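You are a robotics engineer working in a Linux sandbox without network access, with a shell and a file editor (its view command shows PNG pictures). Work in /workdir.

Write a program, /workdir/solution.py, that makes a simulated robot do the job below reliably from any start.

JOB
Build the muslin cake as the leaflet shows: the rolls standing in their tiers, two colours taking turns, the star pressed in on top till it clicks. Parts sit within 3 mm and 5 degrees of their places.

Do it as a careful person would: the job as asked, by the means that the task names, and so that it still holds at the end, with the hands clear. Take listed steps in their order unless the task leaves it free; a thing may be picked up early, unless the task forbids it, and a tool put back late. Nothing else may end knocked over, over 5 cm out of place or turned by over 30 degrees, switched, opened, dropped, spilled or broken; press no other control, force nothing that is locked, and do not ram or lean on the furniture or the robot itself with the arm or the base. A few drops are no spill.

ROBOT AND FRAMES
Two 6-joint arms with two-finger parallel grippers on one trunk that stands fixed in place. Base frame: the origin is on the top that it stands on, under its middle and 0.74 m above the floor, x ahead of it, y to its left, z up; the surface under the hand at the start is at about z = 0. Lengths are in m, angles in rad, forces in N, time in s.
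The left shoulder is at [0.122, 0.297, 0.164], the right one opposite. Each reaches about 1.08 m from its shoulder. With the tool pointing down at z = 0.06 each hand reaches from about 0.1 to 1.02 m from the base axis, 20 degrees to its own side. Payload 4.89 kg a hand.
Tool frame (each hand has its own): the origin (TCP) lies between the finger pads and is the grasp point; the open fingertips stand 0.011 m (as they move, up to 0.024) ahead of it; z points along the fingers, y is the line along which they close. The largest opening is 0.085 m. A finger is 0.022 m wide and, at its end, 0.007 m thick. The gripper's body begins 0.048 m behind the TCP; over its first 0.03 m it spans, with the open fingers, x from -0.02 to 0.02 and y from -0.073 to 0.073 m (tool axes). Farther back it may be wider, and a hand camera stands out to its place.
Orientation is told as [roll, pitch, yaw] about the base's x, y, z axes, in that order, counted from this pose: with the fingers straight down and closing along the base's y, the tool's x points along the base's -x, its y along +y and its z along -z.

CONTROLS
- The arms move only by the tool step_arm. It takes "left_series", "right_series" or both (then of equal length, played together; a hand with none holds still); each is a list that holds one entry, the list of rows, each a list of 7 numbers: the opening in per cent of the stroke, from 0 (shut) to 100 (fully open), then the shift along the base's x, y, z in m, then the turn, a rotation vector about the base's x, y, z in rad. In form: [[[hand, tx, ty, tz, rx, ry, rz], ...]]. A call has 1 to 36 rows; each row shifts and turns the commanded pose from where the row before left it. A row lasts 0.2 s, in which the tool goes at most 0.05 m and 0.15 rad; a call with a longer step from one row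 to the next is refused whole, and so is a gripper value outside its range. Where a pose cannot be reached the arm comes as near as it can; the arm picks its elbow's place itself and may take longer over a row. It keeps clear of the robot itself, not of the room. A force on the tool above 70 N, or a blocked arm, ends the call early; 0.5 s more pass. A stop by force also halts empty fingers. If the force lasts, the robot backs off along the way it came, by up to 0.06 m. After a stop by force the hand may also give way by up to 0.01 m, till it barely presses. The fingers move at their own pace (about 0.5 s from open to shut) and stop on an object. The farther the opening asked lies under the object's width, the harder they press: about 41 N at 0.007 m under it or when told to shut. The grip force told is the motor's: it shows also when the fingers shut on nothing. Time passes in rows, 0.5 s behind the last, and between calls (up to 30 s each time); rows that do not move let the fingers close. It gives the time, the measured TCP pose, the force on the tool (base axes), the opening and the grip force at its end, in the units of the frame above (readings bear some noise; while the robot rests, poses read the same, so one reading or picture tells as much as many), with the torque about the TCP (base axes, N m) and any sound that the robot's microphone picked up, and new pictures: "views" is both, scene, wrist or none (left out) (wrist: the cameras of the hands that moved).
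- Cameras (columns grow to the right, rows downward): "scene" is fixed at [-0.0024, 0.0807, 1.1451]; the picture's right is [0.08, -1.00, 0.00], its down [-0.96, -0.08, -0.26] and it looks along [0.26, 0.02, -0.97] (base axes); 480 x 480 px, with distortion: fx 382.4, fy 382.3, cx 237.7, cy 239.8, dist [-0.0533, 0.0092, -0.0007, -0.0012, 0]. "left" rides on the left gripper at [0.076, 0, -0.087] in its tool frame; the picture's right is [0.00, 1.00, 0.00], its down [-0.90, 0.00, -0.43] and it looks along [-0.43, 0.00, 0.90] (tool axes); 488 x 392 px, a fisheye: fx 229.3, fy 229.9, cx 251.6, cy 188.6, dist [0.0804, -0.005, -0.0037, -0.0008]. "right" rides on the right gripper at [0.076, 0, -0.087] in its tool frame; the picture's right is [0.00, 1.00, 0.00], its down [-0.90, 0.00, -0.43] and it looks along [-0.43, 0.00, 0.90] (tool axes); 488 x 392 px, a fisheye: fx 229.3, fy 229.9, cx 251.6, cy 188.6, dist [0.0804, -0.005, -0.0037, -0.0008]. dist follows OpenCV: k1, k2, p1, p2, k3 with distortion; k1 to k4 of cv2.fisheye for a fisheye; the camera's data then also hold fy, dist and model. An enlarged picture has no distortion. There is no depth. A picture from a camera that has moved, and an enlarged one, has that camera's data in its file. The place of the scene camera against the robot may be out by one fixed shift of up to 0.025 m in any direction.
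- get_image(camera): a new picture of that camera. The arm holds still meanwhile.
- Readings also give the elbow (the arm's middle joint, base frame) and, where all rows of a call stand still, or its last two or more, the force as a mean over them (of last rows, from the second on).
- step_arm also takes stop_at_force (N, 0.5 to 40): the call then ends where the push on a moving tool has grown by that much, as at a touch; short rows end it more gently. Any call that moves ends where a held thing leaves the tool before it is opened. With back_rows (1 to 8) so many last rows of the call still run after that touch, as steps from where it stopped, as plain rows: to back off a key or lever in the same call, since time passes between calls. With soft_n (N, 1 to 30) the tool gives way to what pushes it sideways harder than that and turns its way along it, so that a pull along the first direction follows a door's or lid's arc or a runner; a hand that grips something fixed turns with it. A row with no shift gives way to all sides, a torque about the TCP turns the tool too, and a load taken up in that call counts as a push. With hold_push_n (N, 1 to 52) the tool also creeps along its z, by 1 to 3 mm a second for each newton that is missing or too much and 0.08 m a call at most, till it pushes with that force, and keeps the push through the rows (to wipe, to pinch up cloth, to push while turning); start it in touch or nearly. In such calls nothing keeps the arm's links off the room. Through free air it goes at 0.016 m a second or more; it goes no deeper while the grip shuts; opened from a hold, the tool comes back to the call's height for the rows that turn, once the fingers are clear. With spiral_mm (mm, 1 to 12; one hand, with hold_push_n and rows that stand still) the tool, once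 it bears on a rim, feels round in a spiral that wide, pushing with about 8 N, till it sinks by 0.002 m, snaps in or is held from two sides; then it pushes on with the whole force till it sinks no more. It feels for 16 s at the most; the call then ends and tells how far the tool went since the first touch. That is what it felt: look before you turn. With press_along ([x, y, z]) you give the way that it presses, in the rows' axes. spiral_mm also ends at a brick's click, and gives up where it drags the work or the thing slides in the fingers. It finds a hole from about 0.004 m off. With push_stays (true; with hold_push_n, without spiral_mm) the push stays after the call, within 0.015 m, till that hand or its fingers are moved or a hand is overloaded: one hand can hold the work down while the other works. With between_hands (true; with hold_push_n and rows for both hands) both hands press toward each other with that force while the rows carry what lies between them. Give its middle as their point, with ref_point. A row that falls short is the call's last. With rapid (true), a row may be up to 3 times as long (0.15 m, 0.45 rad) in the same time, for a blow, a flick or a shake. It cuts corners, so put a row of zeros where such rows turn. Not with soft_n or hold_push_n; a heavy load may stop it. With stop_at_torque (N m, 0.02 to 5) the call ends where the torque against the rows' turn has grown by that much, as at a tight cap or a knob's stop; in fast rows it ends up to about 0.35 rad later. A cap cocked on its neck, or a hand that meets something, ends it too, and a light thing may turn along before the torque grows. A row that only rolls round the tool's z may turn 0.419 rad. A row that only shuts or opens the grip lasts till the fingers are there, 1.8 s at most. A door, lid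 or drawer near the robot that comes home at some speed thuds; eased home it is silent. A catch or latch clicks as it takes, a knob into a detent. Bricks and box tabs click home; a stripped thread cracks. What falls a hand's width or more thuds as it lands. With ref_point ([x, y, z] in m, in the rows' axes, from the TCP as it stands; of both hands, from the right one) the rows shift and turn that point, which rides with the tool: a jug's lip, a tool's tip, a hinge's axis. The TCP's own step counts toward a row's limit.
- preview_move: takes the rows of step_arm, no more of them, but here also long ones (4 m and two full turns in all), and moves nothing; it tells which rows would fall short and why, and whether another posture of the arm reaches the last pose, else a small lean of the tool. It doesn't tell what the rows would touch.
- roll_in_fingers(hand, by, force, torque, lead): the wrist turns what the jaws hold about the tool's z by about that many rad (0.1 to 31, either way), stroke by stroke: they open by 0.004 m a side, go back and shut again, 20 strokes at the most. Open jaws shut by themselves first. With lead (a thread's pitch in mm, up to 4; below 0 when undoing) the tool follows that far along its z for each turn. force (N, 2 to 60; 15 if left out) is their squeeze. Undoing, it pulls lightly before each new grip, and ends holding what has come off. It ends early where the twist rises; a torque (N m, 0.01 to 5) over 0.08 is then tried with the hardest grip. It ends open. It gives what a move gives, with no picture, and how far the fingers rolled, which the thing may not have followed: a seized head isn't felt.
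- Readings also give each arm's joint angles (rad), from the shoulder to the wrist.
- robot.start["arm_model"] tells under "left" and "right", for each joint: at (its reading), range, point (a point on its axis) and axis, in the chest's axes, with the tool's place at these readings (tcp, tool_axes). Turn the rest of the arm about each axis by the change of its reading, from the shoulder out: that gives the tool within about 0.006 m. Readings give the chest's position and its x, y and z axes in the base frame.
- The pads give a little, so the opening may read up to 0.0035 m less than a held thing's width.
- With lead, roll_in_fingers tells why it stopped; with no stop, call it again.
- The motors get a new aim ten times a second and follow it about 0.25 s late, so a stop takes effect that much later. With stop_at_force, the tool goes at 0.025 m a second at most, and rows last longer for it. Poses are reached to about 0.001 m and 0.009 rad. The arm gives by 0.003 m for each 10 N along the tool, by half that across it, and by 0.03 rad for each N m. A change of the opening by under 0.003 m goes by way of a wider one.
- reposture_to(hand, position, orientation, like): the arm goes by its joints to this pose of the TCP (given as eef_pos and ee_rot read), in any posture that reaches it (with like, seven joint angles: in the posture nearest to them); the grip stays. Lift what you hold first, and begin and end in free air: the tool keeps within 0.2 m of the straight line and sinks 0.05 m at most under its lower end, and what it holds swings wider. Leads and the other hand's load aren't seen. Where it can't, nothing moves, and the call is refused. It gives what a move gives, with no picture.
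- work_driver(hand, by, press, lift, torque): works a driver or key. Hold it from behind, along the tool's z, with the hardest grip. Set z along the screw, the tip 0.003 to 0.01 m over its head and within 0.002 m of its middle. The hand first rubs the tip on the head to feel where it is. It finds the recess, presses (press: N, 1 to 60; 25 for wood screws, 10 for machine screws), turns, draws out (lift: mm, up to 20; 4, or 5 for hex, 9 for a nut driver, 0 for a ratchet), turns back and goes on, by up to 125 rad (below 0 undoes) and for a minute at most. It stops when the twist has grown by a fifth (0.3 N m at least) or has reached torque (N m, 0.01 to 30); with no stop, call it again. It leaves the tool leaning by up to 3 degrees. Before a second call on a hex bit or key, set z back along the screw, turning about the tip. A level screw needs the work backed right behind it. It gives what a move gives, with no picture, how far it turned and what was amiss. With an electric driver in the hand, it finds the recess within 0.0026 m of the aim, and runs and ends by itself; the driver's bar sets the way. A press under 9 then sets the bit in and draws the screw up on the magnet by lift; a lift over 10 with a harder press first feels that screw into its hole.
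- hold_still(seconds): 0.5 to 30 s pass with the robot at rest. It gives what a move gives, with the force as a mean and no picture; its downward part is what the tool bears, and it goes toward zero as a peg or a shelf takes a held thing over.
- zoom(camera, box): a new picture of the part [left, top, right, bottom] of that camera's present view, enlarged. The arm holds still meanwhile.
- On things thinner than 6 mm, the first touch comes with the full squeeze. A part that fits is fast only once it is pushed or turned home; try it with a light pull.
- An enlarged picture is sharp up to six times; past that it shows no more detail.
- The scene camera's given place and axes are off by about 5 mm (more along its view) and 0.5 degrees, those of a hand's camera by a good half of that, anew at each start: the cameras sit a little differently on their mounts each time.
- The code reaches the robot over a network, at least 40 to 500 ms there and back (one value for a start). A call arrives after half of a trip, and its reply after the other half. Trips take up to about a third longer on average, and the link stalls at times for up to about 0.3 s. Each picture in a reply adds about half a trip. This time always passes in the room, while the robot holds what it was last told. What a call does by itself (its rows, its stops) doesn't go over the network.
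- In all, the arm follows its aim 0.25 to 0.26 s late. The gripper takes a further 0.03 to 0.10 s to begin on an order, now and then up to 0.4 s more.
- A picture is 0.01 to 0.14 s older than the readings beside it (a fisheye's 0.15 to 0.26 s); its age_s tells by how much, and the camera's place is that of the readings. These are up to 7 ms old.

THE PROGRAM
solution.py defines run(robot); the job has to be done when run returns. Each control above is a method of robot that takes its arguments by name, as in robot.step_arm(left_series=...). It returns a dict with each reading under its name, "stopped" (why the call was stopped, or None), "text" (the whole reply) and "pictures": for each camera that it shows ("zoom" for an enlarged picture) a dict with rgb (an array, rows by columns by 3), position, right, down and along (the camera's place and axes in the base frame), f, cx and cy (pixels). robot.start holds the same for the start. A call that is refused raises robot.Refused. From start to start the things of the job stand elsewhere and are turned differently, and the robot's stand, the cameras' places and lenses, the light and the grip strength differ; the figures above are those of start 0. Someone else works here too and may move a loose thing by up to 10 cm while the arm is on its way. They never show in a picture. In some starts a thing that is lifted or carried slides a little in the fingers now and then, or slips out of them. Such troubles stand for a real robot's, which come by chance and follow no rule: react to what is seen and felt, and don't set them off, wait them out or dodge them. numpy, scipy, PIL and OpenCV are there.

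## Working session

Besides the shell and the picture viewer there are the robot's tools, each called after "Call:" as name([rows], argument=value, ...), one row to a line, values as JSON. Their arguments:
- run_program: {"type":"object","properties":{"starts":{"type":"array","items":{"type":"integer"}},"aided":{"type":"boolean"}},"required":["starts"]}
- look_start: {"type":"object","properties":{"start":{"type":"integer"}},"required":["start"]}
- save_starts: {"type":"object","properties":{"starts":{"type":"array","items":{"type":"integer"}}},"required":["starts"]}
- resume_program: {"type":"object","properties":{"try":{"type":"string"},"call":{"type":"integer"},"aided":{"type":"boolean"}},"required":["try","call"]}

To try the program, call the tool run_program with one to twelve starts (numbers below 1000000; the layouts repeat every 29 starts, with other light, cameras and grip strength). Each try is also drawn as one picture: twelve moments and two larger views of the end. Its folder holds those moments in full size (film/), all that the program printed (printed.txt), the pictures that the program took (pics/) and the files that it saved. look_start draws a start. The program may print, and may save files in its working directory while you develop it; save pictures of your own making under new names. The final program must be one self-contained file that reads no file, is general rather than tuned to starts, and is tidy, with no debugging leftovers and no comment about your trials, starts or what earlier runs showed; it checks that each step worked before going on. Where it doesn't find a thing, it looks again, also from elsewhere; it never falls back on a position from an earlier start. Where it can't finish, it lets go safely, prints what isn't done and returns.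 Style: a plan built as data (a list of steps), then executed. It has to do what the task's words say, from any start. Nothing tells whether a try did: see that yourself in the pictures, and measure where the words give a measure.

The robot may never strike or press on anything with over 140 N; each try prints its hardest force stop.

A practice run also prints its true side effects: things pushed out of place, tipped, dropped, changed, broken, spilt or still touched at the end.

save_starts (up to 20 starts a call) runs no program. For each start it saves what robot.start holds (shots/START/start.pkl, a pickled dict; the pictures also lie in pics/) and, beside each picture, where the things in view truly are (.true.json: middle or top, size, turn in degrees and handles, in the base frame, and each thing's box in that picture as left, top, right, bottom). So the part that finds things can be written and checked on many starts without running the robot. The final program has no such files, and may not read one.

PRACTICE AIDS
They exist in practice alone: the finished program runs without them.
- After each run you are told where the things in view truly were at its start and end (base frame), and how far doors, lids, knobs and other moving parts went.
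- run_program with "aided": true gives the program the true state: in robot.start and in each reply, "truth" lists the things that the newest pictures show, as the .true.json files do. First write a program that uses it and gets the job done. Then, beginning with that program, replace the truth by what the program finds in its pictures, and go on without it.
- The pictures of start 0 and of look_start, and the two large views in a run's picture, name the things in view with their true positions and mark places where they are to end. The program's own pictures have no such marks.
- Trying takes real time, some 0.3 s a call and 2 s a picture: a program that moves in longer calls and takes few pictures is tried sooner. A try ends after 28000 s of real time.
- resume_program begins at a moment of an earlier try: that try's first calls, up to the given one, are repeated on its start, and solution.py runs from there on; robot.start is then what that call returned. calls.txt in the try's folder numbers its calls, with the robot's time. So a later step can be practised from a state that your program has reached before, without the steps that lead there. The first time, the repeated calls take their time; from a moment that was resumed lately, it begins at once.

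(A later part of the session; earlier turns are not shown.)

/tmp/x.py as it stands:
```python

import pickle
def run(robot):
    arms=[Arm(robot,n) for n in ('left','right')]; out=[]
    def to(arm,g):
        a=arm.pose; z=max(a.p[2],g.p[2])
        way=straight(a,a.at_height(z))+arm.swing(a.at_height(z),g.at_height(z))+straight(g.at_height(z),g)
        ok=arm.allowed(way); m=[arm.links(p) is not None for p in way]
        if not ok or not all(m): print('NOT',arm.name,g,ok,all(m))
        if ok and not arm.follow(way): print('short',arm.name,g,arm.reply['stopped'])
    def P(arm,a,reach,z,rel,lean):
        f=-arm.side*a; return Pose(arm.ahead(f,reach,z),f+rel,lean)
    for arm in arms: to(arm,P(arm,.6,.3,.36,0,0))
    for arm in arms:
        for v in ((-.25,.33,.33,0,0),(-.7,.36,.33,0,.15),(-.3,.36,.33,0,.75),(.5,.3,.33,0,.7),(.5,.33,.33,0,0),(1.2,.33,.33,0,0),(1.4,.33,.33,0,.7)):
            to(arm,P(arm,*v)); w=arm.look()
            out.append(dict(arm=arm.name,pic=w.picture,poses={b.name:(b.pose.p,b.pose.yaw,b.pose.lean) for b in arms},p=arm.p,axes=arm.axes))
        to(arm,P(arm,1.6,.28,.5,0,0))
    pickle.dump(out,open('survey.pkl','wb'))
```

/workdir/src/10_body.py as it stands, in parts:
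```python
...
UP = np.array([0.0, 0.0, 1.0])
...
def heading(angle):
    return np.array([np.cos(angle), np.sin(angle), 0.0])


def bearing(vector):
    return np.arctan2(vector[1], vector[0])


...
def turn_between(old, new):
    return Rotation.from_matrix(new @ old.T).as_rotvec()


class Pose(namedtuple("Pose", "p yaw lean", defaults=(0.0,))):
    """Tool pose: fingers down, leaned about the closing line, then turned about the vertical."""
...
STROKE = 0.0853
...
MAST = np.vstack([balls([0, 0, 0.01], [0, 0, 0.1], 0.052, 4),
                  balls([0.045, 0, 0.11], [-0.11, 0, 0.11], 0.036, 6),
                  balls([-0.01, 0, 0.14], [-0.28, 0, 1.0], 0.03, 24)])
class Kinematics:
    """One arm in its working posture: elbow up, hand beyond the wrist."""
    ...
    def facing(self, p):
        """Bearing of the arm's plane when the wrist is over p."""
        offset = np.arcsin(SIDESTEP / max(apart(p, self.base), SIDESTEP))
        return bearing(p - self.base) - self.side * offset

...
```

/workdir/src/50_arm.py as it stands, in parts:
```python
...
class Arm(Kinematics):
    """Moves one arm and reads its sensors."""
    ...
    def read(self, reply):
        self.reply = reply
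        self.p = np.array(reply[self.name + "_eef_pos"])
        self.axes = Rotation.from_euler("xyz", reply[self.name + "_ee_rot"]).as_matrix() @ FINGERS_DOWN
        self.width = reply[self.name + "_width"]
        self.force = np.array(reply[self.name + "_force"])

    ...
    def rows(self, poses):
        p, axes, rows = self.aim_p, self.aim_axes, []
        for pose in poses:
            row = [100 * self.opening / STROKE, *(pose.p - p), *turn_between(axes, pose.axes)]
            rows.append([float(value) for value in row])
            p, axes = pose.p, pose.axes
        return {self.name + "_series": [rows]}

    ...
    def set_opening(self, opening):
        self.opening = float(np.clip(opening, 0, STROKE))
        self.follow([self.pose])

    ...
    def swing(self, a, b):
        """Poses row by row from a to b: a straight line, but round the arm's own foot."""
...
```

View /workdir/pics/m1.png

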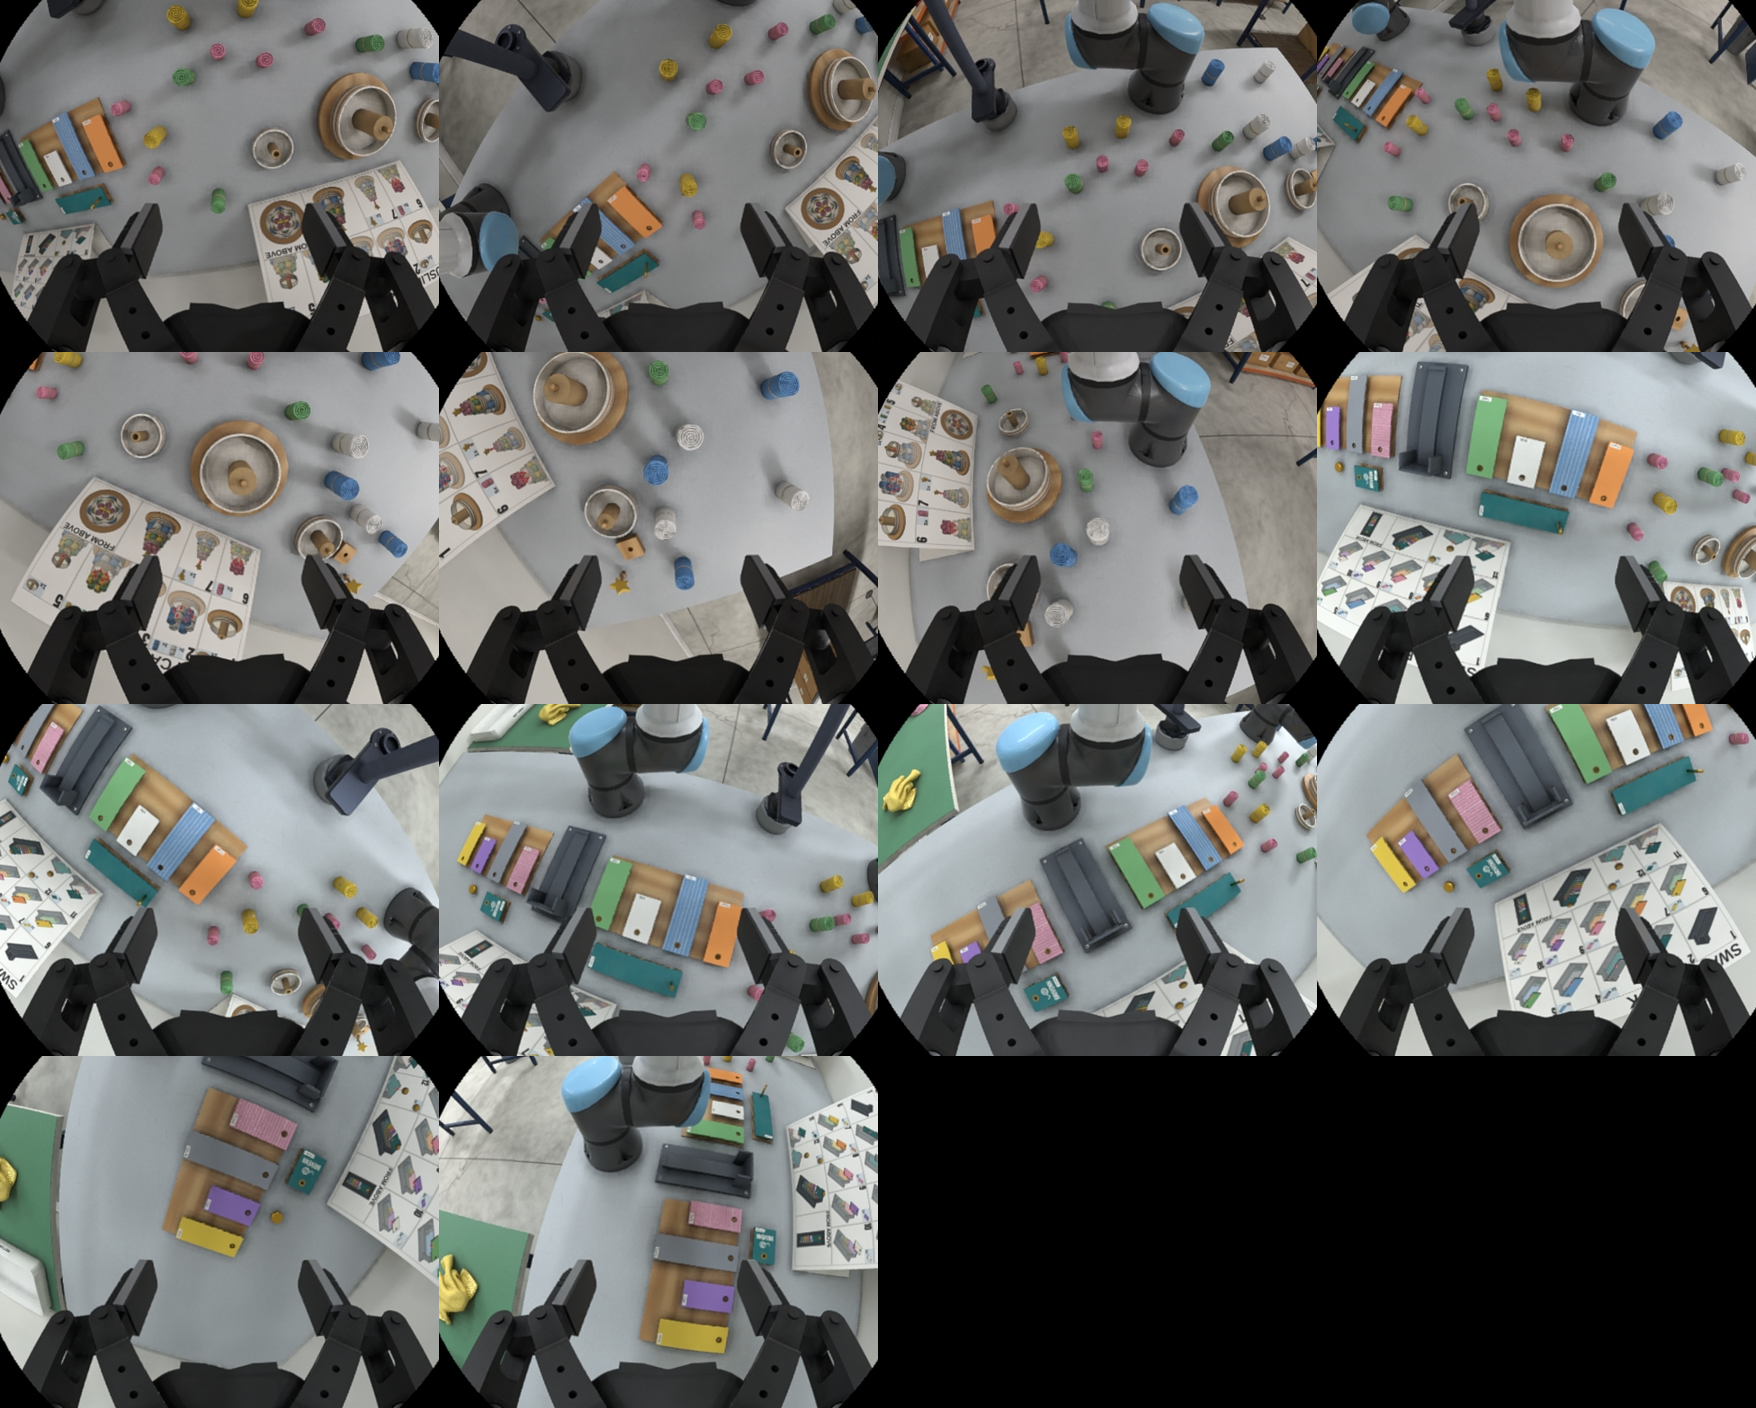

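```bash
cd /workdir
python3 - <<'E'
s=open('/tmp/x.py').read()
s=s.replace("print('short',arm.name,g,arm.reply['stopped'])","""
            print('short',arm.name,len(way),np.round((arm.p-g.p)*1e3,1),np.round(turn_between(g.axes,arm.axes),3),arm.reply['stopped'],[k for k in arm.reply if not k.startswith(('left','right','chest'))])
            for i in range(2):
                arm.set_opening(STROKE); print('   then',np.round((arm.p-g.p)*1e3,1))""")
s=s.replace("(1.2,.33,.33,0,0),","(1.0,.42,.33,0,0),(1.5,.36,.33,0,0),")
s+='''
    if abs(robot.start['left_eef_pos'][0]-.5133)>.002: return
    rng=np.random.default_rng(0); res=[]
    arm=arms[0]; to(arm,P(arm,-.4,.4,.3,0,0))
    for i in range(150):
        k=i%3
        if k==0: p=arm.base*[1,1,0]+heading(rng.uniform(-1.4,.6))*rng.uniform(.12,.22)
        if k==1: p=heading(rng.uniform(-.8,1.5))*rng.uniform(.06,.15)
        if k==2: p=arms[1].base*[1,1,0]+heading(rng.uniform(0,1.6))*rng.uniform(.09,.18)
        g=Pose(p+UP*rng.uniform(.05,.22),arm.facing(p)+rng.uniform(-2.7,2.7),rng.choice([0,0,rng.uniform(-.5,.9)]))
        mid=g._replace(p=g.p+.13*heading(bearing(p-arm.base) if k==0 else 0.3))
        way=arm.swing(arm.pose,mid)
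        way=[way[j] for j in np.unique(np.linspace(0,len(way)-1,9).round().astype(int))]+[mid._replace(p=mid.p+s*(g.p-mid.p)) for s in np.linspace(0,1,27)[1:]]
        try: t=robot.preview_move(**arm.rows(way))['text']
        except robot.Refused as e: t='REF '+str(e)
        res.append((k,[(w.p,w.yaw,w.lean) for w in way],t,tuple(arms[1].pose)))
    pickle.dump(res,open('probe.pkl','wb'))
'''
open('/tmp/x.py','w').write(s)
E
cat src/10_body.py src/20_view.py src/50_arm.py /tmp/x.py > solution.py
```

```text
(no output)
```

Call:
run_program(starts=[0,10,12,14,16,18,19])

```text
start 0: the program ran to its end; ended at 58 s after 60 calls; force stops 0; side effects: none; picture: runs/008_start0/film.png
truly, at the start (base frame, m): cake board middle [0.186, 0.093, 0.059], turned -16.0 degrees; rolled muslin middle [0.345, 0.318, 0.038], turned -23.0 degrees; rolled muslin middle [0.343, 0.42, 0.038], turned -41.0 degrees; rolled muslin middle [0.461, 0.068, 0.038], turned -128.0 degrees; rolled muslin middle [0.37, 0.553, 0.038], turned 33.0 degrees; rolled muslin middle [0.165, 0.381, 0.038], turned 91.0 degrees; rolled muslin middle [0.345, 0.165, 0.038], turned 171.0 degrees; wide cake tier middle [0.503, 0.311, 0.04], turned -86.0 degrees; rolled face cloth middle [0.141, -0.077, 0.029], turned -113.0 degrees; rolled face cloth middle [0.249, -0.127, 0.029], turned 33.0 degrees; rolled face cloth middle [0.326, -0.187, 0.029], turned 165.0 degrees; rolled face cloth middle [0.169, -0.149, 0.029], turned 67.0 degrees; rolled face cloth middle [0.212, -0.326, 0.029], turned 123.0 degrees; rolled face cloth middle [0.351, 0.099, 0.029], turned -47.0 degrees; narrow cake tier middle [0.485, -0.043, 0.025], turned 51.0 degrees; rolled sock middle [0.351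, -0.104, 0.022], turned -43.0 degrees
truly, at the end (base frame, m): cake board middle [0.186, 0.093, 0.059], turned -16.0 degrees; rolled muslin middle [0.345, 0.318, 0.038], turned -23.0 degrees; rolled muslin middle [0.343, 0.42, 0.038], turned -41.0 degrees; rolled muslin middle [0.461, 0.068, 0.038], turned -128.0 degrees; rolled muslin middle [0.37, 0.553, 0.038], turned 33.0 degrees; rolled muslin middle [0.165, 0.381, 0.038], turned 91.0 degrees; rolled muslin middle [0.345, 0.165, 0.038], turned 171.0 degrees; wide cake tier middle [0.503, 0.311, 0.04], turned -86.0 degrees; rolled face cloth middle [0.141, -0.077, 0.029], turned -113.0 degrees; rolled face cloth middle [0.249, -0.127, 0.029], turned 33.0 degrees; rolled face cloth middle [0.326, -0.187, 0.029], turned 165.0 degrees; rolled face cloth middle [0.169, -0.149, 0.029], turned 67.0 degrees; rolled face cloth middle [0.212, -0.326, 0.029], turned 123.0 degrees; rolled face cloth middle [0.351, 0.099, 0.029], turned -47.0 degrees; narrow cake tier middle [0.485, -0.043, 0.025], turned 51.0 degrees; rolled sock middle [0.351, -0.104, 0.022], turned -43.0 degrees
short left 11 [-3.8  0.1 -1.6] [ 0.001  0.006 -0.001] None ['stopped', 'text', 'clock', 'pictures']
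   then [-3.8  0.3 -1.4]
   then [-3.9  0.3 -1.4]
short left 8 [ 3.9 -0.9  1.5] [-0.006 -0.01   0.002] None ['stopped', 'text', 'clock', 'pictures']
   then [ 4.1 -0.8  1.6]
   then [ 4.1 -0.8  1.6]

start 10: the program ran to its end; ended at 65 s after 56 calls; force stops 0; side effects: none; picture: runs/008_start10/film.png
truly, at the start (base frame, m): cake board middle [0.229, 0.075, 0.059], turned -69.0 degrees; rolled muslin middle [0.173, 0.306, 0.038], turned 14.0 degrees; rolled muslin middle [0.469, 0.214, 0.038], turned 139.0 degrees; rolled muslin middle [0.445, 0.119, 0.038], turned 108.0 degrees; rolled muslin middle [0.341, 0.302, 0.038], turned 178.0 degrees; rolled muslin middle [0.637, 0.332, 0.038], turned 38.0 degrees; rolled muslin middle [0.167, 0.382, 0.038], turned 102.0 degrees; wide cake tier middle [0.466, 0.323, 0.04], turned -91.0 degrees; rolled face cloth middle [0.424, -0.132, 0.029], turned 9.0 degrees; rolled face cloth middle [0.293, -0.23, 0.029], turned 72.0 degrees; rolled face cloth middle [0.357, -0.348, 0.029], turned 117.0 degrees; rolled face cloth middle [0.26, -0.133, 0.029], turned -107.0 degrees; rolled face cloth middle [0.511, -0.165, 0.029], turned -163.0 degrees; narrow cake tier middle [0.474, -0.015, 0.025], turned 137.0 degrees; rolled sock middle [0.546, -0.334, 0.022], turned 175.0 degrees; rolled sock middle [0.362, -0.287, 0.022], turned 85.0 degrees
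truly, at the end (base frame, m): cake board middle [0.229, 0.075, 0.059], turned -69.0 degrees; rolled muslin middle [0.469, 0.214, 0.038], turned 139.0 degrees; rolled muslin middle [0.445, 0.119, 0.038], turned 108.0 degrees; rolled muslin middle [0.341, 0.302, 0.038], turned 178.0 degrees; rolled muslin middle [0.637, 0.332, 0.038], turned 38.0 degrees; rolled muslin middle [0.167, 0.382, 0.038], turned 102.0 degrees; wide cake tier middle [0.466, 0.323, 0.04], turned -91.0 degrees; rolled face cloth middle [0.424, -0.132, 0.029], turned 9.0 degrees; rolled face cloth middle [0.293, -0.23, 0.029], turned 72.0 degrees; rolled face cloth middle [0.357, -0.348, 0.029], turned 117.0 degrees; rolled face cloth middle [0.26, -0.133, 0.029], turned -107.0 degrees; rolled face cloth middle [0.511, -0.165, 0.029], turned -163.0 degrees; rolled face cloth middle [0.23, -0.24, 0.029], turned -3.0 degrees; narrow cake tier middle [0.474, -0.015, 0.025], turned 137.0 degrees; rolled sock middle [0.261, -0.293, 0.022], turned -132.0 degrees; rolled sock middle [0.546, -0.334, 0.022], turned 175.0 degrees

start 12: the program ran to its end; ended at 65 s after 56 calls; force stops 0; side effects: none; picture: runs/008_start12/film.png
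truly, at the start (base frame, m): cake board middle [0.422, -0.067, 0.059], turned 96.0 degrees; rolled muslin middle [0.293, 0.405, 0.038], turned 40.0 degrees; rolled muslin middle [0.088, 0.191, 0.038], turned 110.0 degrees; rolled muslin middle [0.253, 0.296, 0.038], turned 81.0 degrees; rolled muslin middle [0.358, 0.1, 0.038], turned -102.0 degrees; rolled muslin middle [0.173, -0.041, 0.038], turned 150.0 degrees; rolled muslin middle [0.396, 0.448, 0.038], turned 155.0 degrees; wide cake tier middle [0.588, 0.292, 0.04], turned -61.0 degrees; rolled face cloth middle [0.221, -0.358, 0.029], turned -98.0 degrees; rolled face cloth middle [0.383, -0.384, 0.029], turned 110.0 degrees; rolled face cloth middle [0.364, -0.445, 0.029], turned -86.0 degrees; rolled face cloth middle [0.409, -0.506, 0.029], turned 91.0 degrees; rolled face cloth middle [0.251, -0.093, 0.029], turned -46.0 degrees; rolled face cloth middle [0.355, -0.217, 0.029], turned 19.0 degrees; narrow cake tier middle [0.45, -0.262, 0.025], turned 15.0 degrees; rolled sock middle [0.315, -0.364, 0.022], turned -86.0 degrees
truly, at the end (base frame, m): cake board middle [0.422, -0.067, 0.059], turned 96.0 degrees; rolled muslin middle [0.293, 0.405, 0.038], turned 40.0 degrees; rolled muslin middle [0.358, 0.1, 0.038], turned -102.0 degrees; rolled muslin middle [0.173, -0.041, 0.038], turned 150.0 degrees; rolled muslin middle [0.396, 0.448, 0.038], turned 155.0 degrees; wide cake tier middle [0.588, 0.292, 0.04], turned -61.0 degrees; rolled face cloth middle [0.221, -0.358, 0.029], turned -98.0 degrees; rolled face cloth middle [0.383, -0.384, 0.029], turned 110.0 degrees; rolled face cloth middle [0.364, -0.445, 0.029], turned -86.0 degrees; rolled face cloth middle [0.409, -0.506, 0.029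], turned 91.0 degrees; rolled face cloth middle [0.251, -0.093, 0.029], turned -46.0 degrees; rolled face cloth middle [0.355, -0.217, 0.029], turned 19.0 degrees; narrow cake tier middle [0.45, -0.262, 0.025], turned 15.0 degrees; rolled sock middle [0.315, -0.364, 0.022], turned -86.0 degrees; rolled sock middle [0.455, -0.418, 0.022], turned -101.0 degrees; rolled sock middle [0.181, -0.478, 0.022], turned -149.0 degrees

start 14: the program ran to its end; ended at 70 s after 56 calls; force stops 0; side effects: none; picture: runs/008_start14/film.png
truly, at the start (base frame, m): cake board middle [0.27, -0.136, 0.059], turned 79.0 degrees; rolled muslin middle [0.605, 0.168, 0.038], turned -4.0 degrees; rolled muslin middle [0.245, 0.119, 0.038], turned -145.0 degrees; rolled muslin middle [0.309, 0.224, 0.038], turned 96.0 degrees; rolled muslin middle [0.156, 0.13, 0.038], turned 58.0 degrees; rolled muslin middle [0.17, 0.325, 0.038], turned 177.0 degrees; rolled muslin middle [0.428, -0.119, 0.038], turned 149.0 degrees; wide cake tier middle [0.435, 0.064, 0.04], turned -84.0 degrees; rolled face cloth middle [0.19, 0.027, 0.029], turned -175.0 degrees; rolled face cloth middle [0.24, -0.465, 0.029], turned 77.0 degrees; rolled face cloth middle [0.29, -0.358, 0.029], turned 154.0 degrees; rolled face cloth middle [0.28, -0.546, 0.029], turned -130.0 degrees; rolled face cloth middle [0.463, -0.198, 0.029], turned 104.0 degrees; rolled face cloth middle [0.38, -0.306, 0.029], turned 19.0 degrees; narrow cake tier middle [0.472, -0.284, 0.025], turned -88.0 degrees; rolled sock middle [0.351, -0.596, 0.022], turned 156.0 degrees
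truly, at the end (base frame, m): cake board middle [0.27, -0.136, 0.059], turned 79.0 degrees; rolled muslin middle [0.605, 0.168, 0.038], turned -4.0 degrees; rolled muslin middle [0.245, 0.119, 0.038], turned -145.0 degrees; rolled muslin middle [0.309, 0.224, 0.038], turned 96.0 degrees; rolled muslin middle [0.156, 0.13, 0.038], turned 58.0 degrees; rolled muslin middle [0.17, 0.325, 0.038], turned 177.0 degrees; rolled muslin middle [0.428, -0.119, 0.038], turned 149.0 degrees; wide cake tier middle [0.435, 0.064, 0.04], turned -84.0 degrees; rolled face cloth middle [0.19, 0.027, 0.029], turned -175.0 degrees; rolled face cloth middle [0.24, -0.465, 0.029], turned 77.0 degrees; rolled face cloth middle [0.29, -0.358, 0.029], turned 154.0 degrees; rolled face cloth middle [0.28, -0.546, 0.029], turned -130.0 degrees; rolled face cloth middle [0.463, -0.198, 0.029], turned 104.0 degrees; rolled face cloth middle [0.38, -0.306, 0.029], turned 19.0 degrees; narrow cake tier middle [0.472, -0.284, 0.025], turned -88.0 degrees; rolled sock middle [0.351, -0.596, 0.022], turned 156.0 degrees

start 16: the program ran to its end; ended at 78 s after 56 calls; force stops 0; side effects: none; picture: runs/008_start16/film.png
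truly, at the start (base frame, m): cake board middle [0.176, -0.19, 0.059], turned -155.0 degrees; rolled muslin middle [0.267, 0.129, 0.038], turned 73.0 degrees; rolled muslin middle [0.265, 0.316, 0.038], turned -43.0 degrees; rolled muslin middle [0.091, 0.001, 0.038], turned 31.0 degrees; rolled muslin middle [0.386, 0.313, 0.038], turned 159.0 degrees; rolled muslin middle [0.292, 0.014, 0.038], turned -56.0 degrees; rolled muslin middle [0.379, 0.12, 0.038], turned 106.0 degrees; wide cake tier middle [0.566, 0.194, 0.04], turned 158.0 degrees; rolled face cloth middle [0.206, -0.397, 0.029], turned 83.0 degrees; rolled face cloth middle [0.524, -0.506, 0.029], turned 93.0 degrees; rolled face cloth middle [0.379, -0.098, 0.029], turned -23.0 degrees; rolled face cloth middle [0.393, -0.325, 0.029], turned -37.0 degrees; rolled face cloth middle [0.389, -0.569, 0.029], turned 150.0 degrees; rolled face cloth middle [0.33, -0.363, 0.029], turned 153.0 degrees; narrow cake tier middle [0.483, -0.165, 0.025], turned -74.0 degrees; rolled sock middle [0.479, -0.287, 0.022], turned 179.0 degrees
truly, at the end (base frame, m): cake board middle [0.176, -0.19, 0.059], turned -155.0 degrees; rolled muslin middle [0.267, 0.129, 0.038], turned 73.0 degrees; rolled muslin middle [0.265, 0.316, 0.038], turned -43.0 degrees; rolled muslin middle [0.091, 0.001, 0.038], turned 31.0 degrees; rolled muslin middle [0.386, 0.313, 0.038], turned 159.0 degrees; rolled muslin middle [0.292, 0.014, 0.038], turned -56.0 degrees; rolled muslin middle [0.379, 0.12, 0.038], turned 106.0 degrees; wide cake tier middle [0.566, 0.194, 0.04], turned 158.0 degrees; rolled face cloth middle [0.524, -0.506, 0.029], turned 93.0 degrees; rolled face cloth middle [0.379, -0.098, 0.029], turned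 -23.0 degrees; rolled face cloth middle [0.393, -0.325, 0.029], turned -37.0 degrees; rolled face cloth middle [0.389, -0.569, 0.029], turned 150.0 degrees; rolled face cloth middle [0.33, -0.363, 0.029], turned 153.0 degrees; narrow cake tier middle [0.483, -0.165, 0.025], turned -74.0 degrees; rolled sock middle [0.479, -0.287, 0.022], turned 179.0 degrees; rolled sock middle [0.344, -0.465, 0.022], turned -91.0 degrees

start 18: the program ran to its end; ended at 61 s after 56 calls; force stops 0; side effects: none; picture: runs/008_start18/film.png
truly, at the start (base frame, m): cake board middle [0.318, 0.607, 0.059], turned -88.0 degrees; rolled muslin middle [0.249, 0.848, 0.038], turned 65.0 degrees; rolled muslin middle [0.507, 0.985, 0.038], turned 180.0 degrees; rolled muslin middle [0.325, 0.821, 0.038], turned 86.0 degrees; rolled muslin middle [0.202, 0.965, 0.038], turned 56.0 degrees; rolled muslin middle [0.321, 0.755, 0.038], turned -1.0 degrees; rolled muslin middle [0.163, 0.674, 0.038], turned 152.0 degrees; wide cake tier middle [0.489, 0.777, 0.04], turned -90.0 degrees; rolled face cloth middle [0.26, 0.268, 0.029], turned -48.0 degrees; rolled face cloth middle [0.357, 0.301, 0.029], turned -28.0 degrees; rolled face cloth middle [0.274, 0.106, 0.029], turned -73.0 degrees; rolled face cloth middle [0.123, 0.23, 0.029], turned 148.0 degrees; rolled face cloth middle [0.267, 0.17, 0.029], turned 27.0 degrees; rolled face cloth middle [0.497, 0.672, 0.029], turned -20.0 degrees; narrow cake tier middle [0.464, 0.428, 0.025], turned 78.0 degrees; rolled sock middle [0.183, 0.549, 0.022], turned 161.0 degrees
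truly, at the end (base frame, m): cake board middle [0.318, 0.607, 0.059], turned -88.0 degrees; rolled muslin middle [0.249, 0.848, 0.038], turned 65.0 degrees; rolled muslin middle [0.507, 0.985, 0.038], turned 180.0 degrees; rolled muslin middle [0.325, 0.821, 0.038], turned 86.0 degrees; rolled muslin middle [0.202, 0.965, 0.038], turned 56.0 degrees; rolled muslin middle [0.321, 0.755, 0.038], turned -1.0 degrees; rolled muslin middle [0.163, 0.674, 0.038], turned 152.0 degrees; wide cake tier middle [0.489, 0.777, 0.04], turned -90.0 degrees; rolled face cloth middle [0.357, 0.301, 0.029], turned -28.0 degrees; rolled face cloth middle [0.274, 0.106, 0.029], turned -73.0 degrees; rolled face cloth middle [0.497, 0.672, 0.029], turned -20.0 degrees; narrow cake tier middle [0.464, 0.428, 0.025], turned 78.0 degrees; rolled sock middle [0.183, 0.549, 0.022], turned 161.0 degrees; rolled sock middle [0.473, 0.314, 0.022], turned 52.0 degrees; rolled sock middle [0.462, 0.203, 0.022], turned 137.0 degrees; rolled sock middle [0.383, 0.136, 0.022], turned 174.0 degrees

start 19: the program ran to its end; ended at 76 s after 208 calls; force stops 0; side effects: none; picture: runs/008_start19/film.png
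truly, at the start (base frame, m): cake board middle [0.32, 0.104, 0.059], turned -90.0 degrees; rolled muslin middle [0.384, 0.469, 0.038], turned -98.0 degrees; rolled muslin middle [0.202, 0.405, 0.038], turned -120.0 degrees; rolled muslin middle [0.062, 0.21, 0.038], turned 41.0 degrees; rolled muslin middle [0.259, 0.259, 0.038], turned 160.0 degrees; rolled muslin middle [0.235, 0.44, 0.038], turned 55.0 degrees; rolled muslin middle [0.539, 0.529, 0.038], turned -3.0 degrees; wide cake tier middle [0.444, 0.325, 0.04], turned -108.0 degrees; rolled face cloth middle [0.156, -0.03, 0.029], turned -63.0 degrees; rolled face cloth middle [0.349, -0.235, 0.029], turned 135.0 degrees; rolled face cloth middle [0.369, -0.328, 0.029], turned -106.0 degrees; rolled face cloth middle [0.335, -0.077, 0.029], turned -16.0 degrees; rolled face cloth middle [0.247, -0.07, 0.029], turned 49.0 degrees; rolled face cloth middle [0.578, -0.226, 0.029], turned 25.0 degrees; narrow cake tier middle [0.434, -0.065, 0.025], turned -104.0 degrees; rolled sock middle [0.589, -0.292, 0.022], turned -52.0 degrees
truly, at the end (base frame, m): cake board middle [0.32, 0.104, 0.059], turned -90.0 degrees; rolled muslin middle [0.384, 0.469, 0.038], turned -98.0 degrees; rolled muslin middle [0.202, 0.405, 0.038], turned -120.0 degrees; rolled muslin middle [0.062, 0.21, 0.038], turned 41.0 degrees; rolled muslin middle [0.259, 0.259, 0.038], turned 160.0 degrees; rolled muslin middle [0.235, 0.44, 0.038], turned 55.0 degrees; rolled muslin middle [0.539, 0.529, 0.038], turned -3.0 degrees; wide cake tier middle [0.444, 0.325, 0.04], turned -108.0 degrees; rolled face cloth middle [0.156, -0.03, 0.029], turned -63.0 degrees; rolled face cloth middle [0.349, -0.235, 0.029], turned 135.0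 degrees; rolled face cloth middle [0.369, -0.328, 0.029], turned -106.0 degrees; rolled face cloth middle [0.335, -0.077, 0.029], turned -16.0 degrees; rolled face cloth middle [0.247, -0.07, 0.029], turned 49.0 degrees; rolled face cloth middle [0.578, -0.226, 0.029], turned 25.0 degrees; narrow cake tier middle [0.434, -0.065, 0.025], turned -104.0 degrees; rolled sock middle [0.589, -0.292, 0.022], turned -52.0 degrees
```

```bash
cd /workdir && ls && wc -l src/* && cat src/10_body.py
```

```text
explib.py
lay.py
meas.py
mont.py
pics
runs
shots
solution.py
spi.py
src
start0
  173 src/10_body.py
   36 src/20_view.py
  124 src/50_arm.py
  333 total
"""Builds the muslin cake of the leaflet with two arms and their hand cameras."""
import itertools
from collections import namedtuple
from dataclasses import dataclass

import cv2
import numpy as np
from scipy.ndimage import map_coordinates
from scipy.optimize import least_squares, minimize
from scipy.spatial.transform import Rotation

# ----------------------------------------------------------------- geometry

UP = np.array([0.0, 0.0, 1.0])
FINGERS_DOWN = np.diag([-1.0, 1.0, -1.0])


class Setback(Exception):
    """Something did not go as meant; the step may be tried again."""


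def wrap(angle):
    return (angle + np.pi) % (2 * np.pi) - np.pi


def heading(angle):
    return np.array([np.cos(angle), np.sin(angle), 0.0])


def bearing(vector):
    return np.arctan2(vector[1], vector[0])


def apart(a, b):
    """Distance in the plane of the table."""
    return np.hypot(a[0] - b[0], a[1] - b[1])


def turn(rotvec):
    return cv2.Rodrigues(np.asarray(rotvec, float))[0]


def turn_between(old, new):
    return Rotation.from_matrix(new @ old.T).as_rotvec()


class Pose(namedtuple("Pose", "p yaw lean", defaults=(0.0,))):
    """Tool pose: fingers down, leaned about the closing line, then turned about the vertical."""

    @property
    def axes(self):
        c, s, cl, sl = np.cos(self.yaw), np.sin(self.yaw), np.cos(self.lean), np.sin(self.lean)
        return np.array([[-c * cl, -s, -c * sl], [-s * cl, c, -s * sl], [sl, 0.0, -cl]])

    def shifted(self, by):
        return self._replace(p=self.p + by)

    def at_height(self, z):
        return self._replace(p=np.array([self.p[0], self.p[1], z]))


def pose_with(local, world, yaw, lean=0.0):
    """The pose that brings a point of the tool frame to a point of the room."""
    return Pose(np.asarray(world) - Pose(0, yaw, lean).axes @ local, yaw, lean)


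# ---------------------------------------------------------------- the robot

STROKE = 0.0853
CAMERA = np.array([0.076, 0.0, -0.087])
CAMERA_DIP = 0.445
UPPER_ARM, FOREARM, SIDESTEP, WRIST, HAND = 0.425, 0.392, 0.134, 0.1, 0.242


def fingertip(opening):
    """How far the fingertips stand ahead of the TCP."""
    return np.sqrt(0.0572 ** 2 - (opening / 2 - 0.005) ** 2) - 0.033


def balls(a, b, radius, count):
    """A rod as a row of balls (x, y, z, radius)."""
    a, b = np.asarray(a, float), np.asarray(b, float)
    return np.c_[a + np.linspace(0, 1, count)[:, None] * (b - a), np.full(count, radius)]


def hand_balls(opening):
    """Gripper and camera in the tool frame."""
    half, tip = opening / 2, fingertip(opening)
    rods = [balls([0, 0, -0.088], [0, 0, -0.14], 0.04, 3),
            balls([0.04, 0, -0.11], [0.082, 0, -0.1], 0.024, 3)]
    for s in (-1, 1):
        for x in (-0.0075, 0.0, 0.0075):
            rods.append(balls([x, s * (half + 0.0035), tip - 0.0035],
                              [x, s * (half + 0.0035), tip - 0.034], 0.004, 4))
        for x in (-0.004, 0.004):
            rods.append(balls([x, s * (half + 0.0075), tip - 0.013],
                              [x, s * (half + 0.0075), tip - 0.034], 0.007, 3))
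        rods.append(balls([0, s * (half + 0.014), tip - 0.05],
                          [0, s * (0.045 + half / 3), -0.068], 0.016, 3))
    return np.vstack(rods)


def carried(local, pose):
    return np.c_[pose.p + local[:, :3] @ pose.axes.T, local[:, 3]]


def ball_gap(a, b):
    distance = np.linalg.norm(a[:, None, :3] - b[None, :, :3], axis=2)
    return (distance - a[:, None, 3] - b[None, :, 3]).min()


def pillar_gap(a, pillars):
    """Least gap between balls and upright cylinders (x, y, radius, top)."""
    out = np.hypot(a[:, None, 0] - pillars[:, 0], a[:, None, 1] - pillars[:, 1]) - pillars[:, 2]
    over = a[:, None, 2] - pillars[:, 3]
    return (np.hypot(np.maximum(out, 0), np.maximum(over, 0)) - a[:, None, 3]).min()


MAST = np.vstack([balls([0, 0, 0.01], [0, 0, 0.1], 0.052, 4),
                  balls([0.045, 0, 0.11], [-0.11, 0, 0.11], 0.036, 6),
                  balls([-0.01, 0, 0.14], [-0.28, 0, 1.0], 0.03, 24)])


class Kinematics:
    """One arm in its working posture: elbow up, hand beyond the wrist."""

    def __init__(self, start, name):
        self.side = 1.0 if name == "right" else -1.0
        self.base = np.add(start["chest position"], start["arm_model"][name]["point"][0])
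        self.limits = np.array(start["arm_model"][name]["range"])
        self.column = balls(self.base * [1, 1, 0.1], self.base, 0.066, 4)

    def facing(self, p):
        """Bearing of the arm's plane when the wrist is over p."""
        offset = np.arcsin(SIDESTEP / max(apart(p, self.base), SIDESTEP))
        return bearing(p - self.base) - self.side * offset

    def ahead(self, facing, reach, z):
        """The point that lies so far out along the arm's plane."""
        aside = self.side * SIDESTEP * heading(facing + np.pi / 2)
        return self.base * [1, 1, 0] + reach * heading(facing) + aside + z * UP

    def links(self, pose):
        """Balls round the arm (near links, far links), or None where it cannot take the pose."""
        across, _, along = pose.axes.T
        last = pose.p - HAND * along
        if apart(last, self.base) < SIDESTEP + 0.03:
            return None
        facing = wrap(self.facing(last))
        out, aside = heading(facing), self.side * heading(facing + np.pi / 2)
        pitch = np.arctan2(-along @ out, -along[2])
        forward = np.cos(pitch) * out - np.sin(pitch) * UP
        wrist = last - WRIST * forward - 0.127 * aside
        r, h = (wrist - self.base) @ out, wrist[2] - self.base[2]
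        bend = (r * r + h * h - UPPER_ARM ** 2 - FOREARM ** 2) / (2 * UPPER_ARM * FOREARM)
        if not -0.955 < bend < 0.96 or abs(along @ aside) > 0.9:
            return None
        bend = np.arccos(bend)
        lift = np.arctan2(r, h) - np.arctan2(FOREARM * np.sin(bend), UPPER_ARM + FOREARM * np.cos(bend))
        roll = np.arctan2(self.side * across @ np.cross(along, forward), -across @ forward)
        joints = np.array([self.side * facing, lift, bend, lift + bend - pitch, -roll])
        low, high = self.limits[[0, 1, 3, 4, 6]].T
        if (joints < low + 0.08).any() or (joints > high - 0.08).any():
            return None
        elbow = self.base + UPPER_ARM * (np.sin(lift) * out + np.cos(lift) * UP)
        near = np.vstack([balls(self.base + 0.07 * aside, self.base + 0.15 * aside, 0.064, 3),
                          balls(self.base + 0.138 * aside, elbow + 0.138 * aside, 0.056, 9)[1:]])
        far = np.vstack([balls(wrist - 0.02 * aside, wrist + 0.127 * aside, 0.044, 4),
                         balls(last - 0.12 * forward, last, 0.044, 4),
                         balls(last - 0.02 * along, last + 0.1 * along, 0.044, 4),
                         balls(elbow + 0.15 * aside, elbow, 0.062, 4),
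                         balls(elbow, wrist, 0.046, 9)[1:-1]])
        return near, far
```

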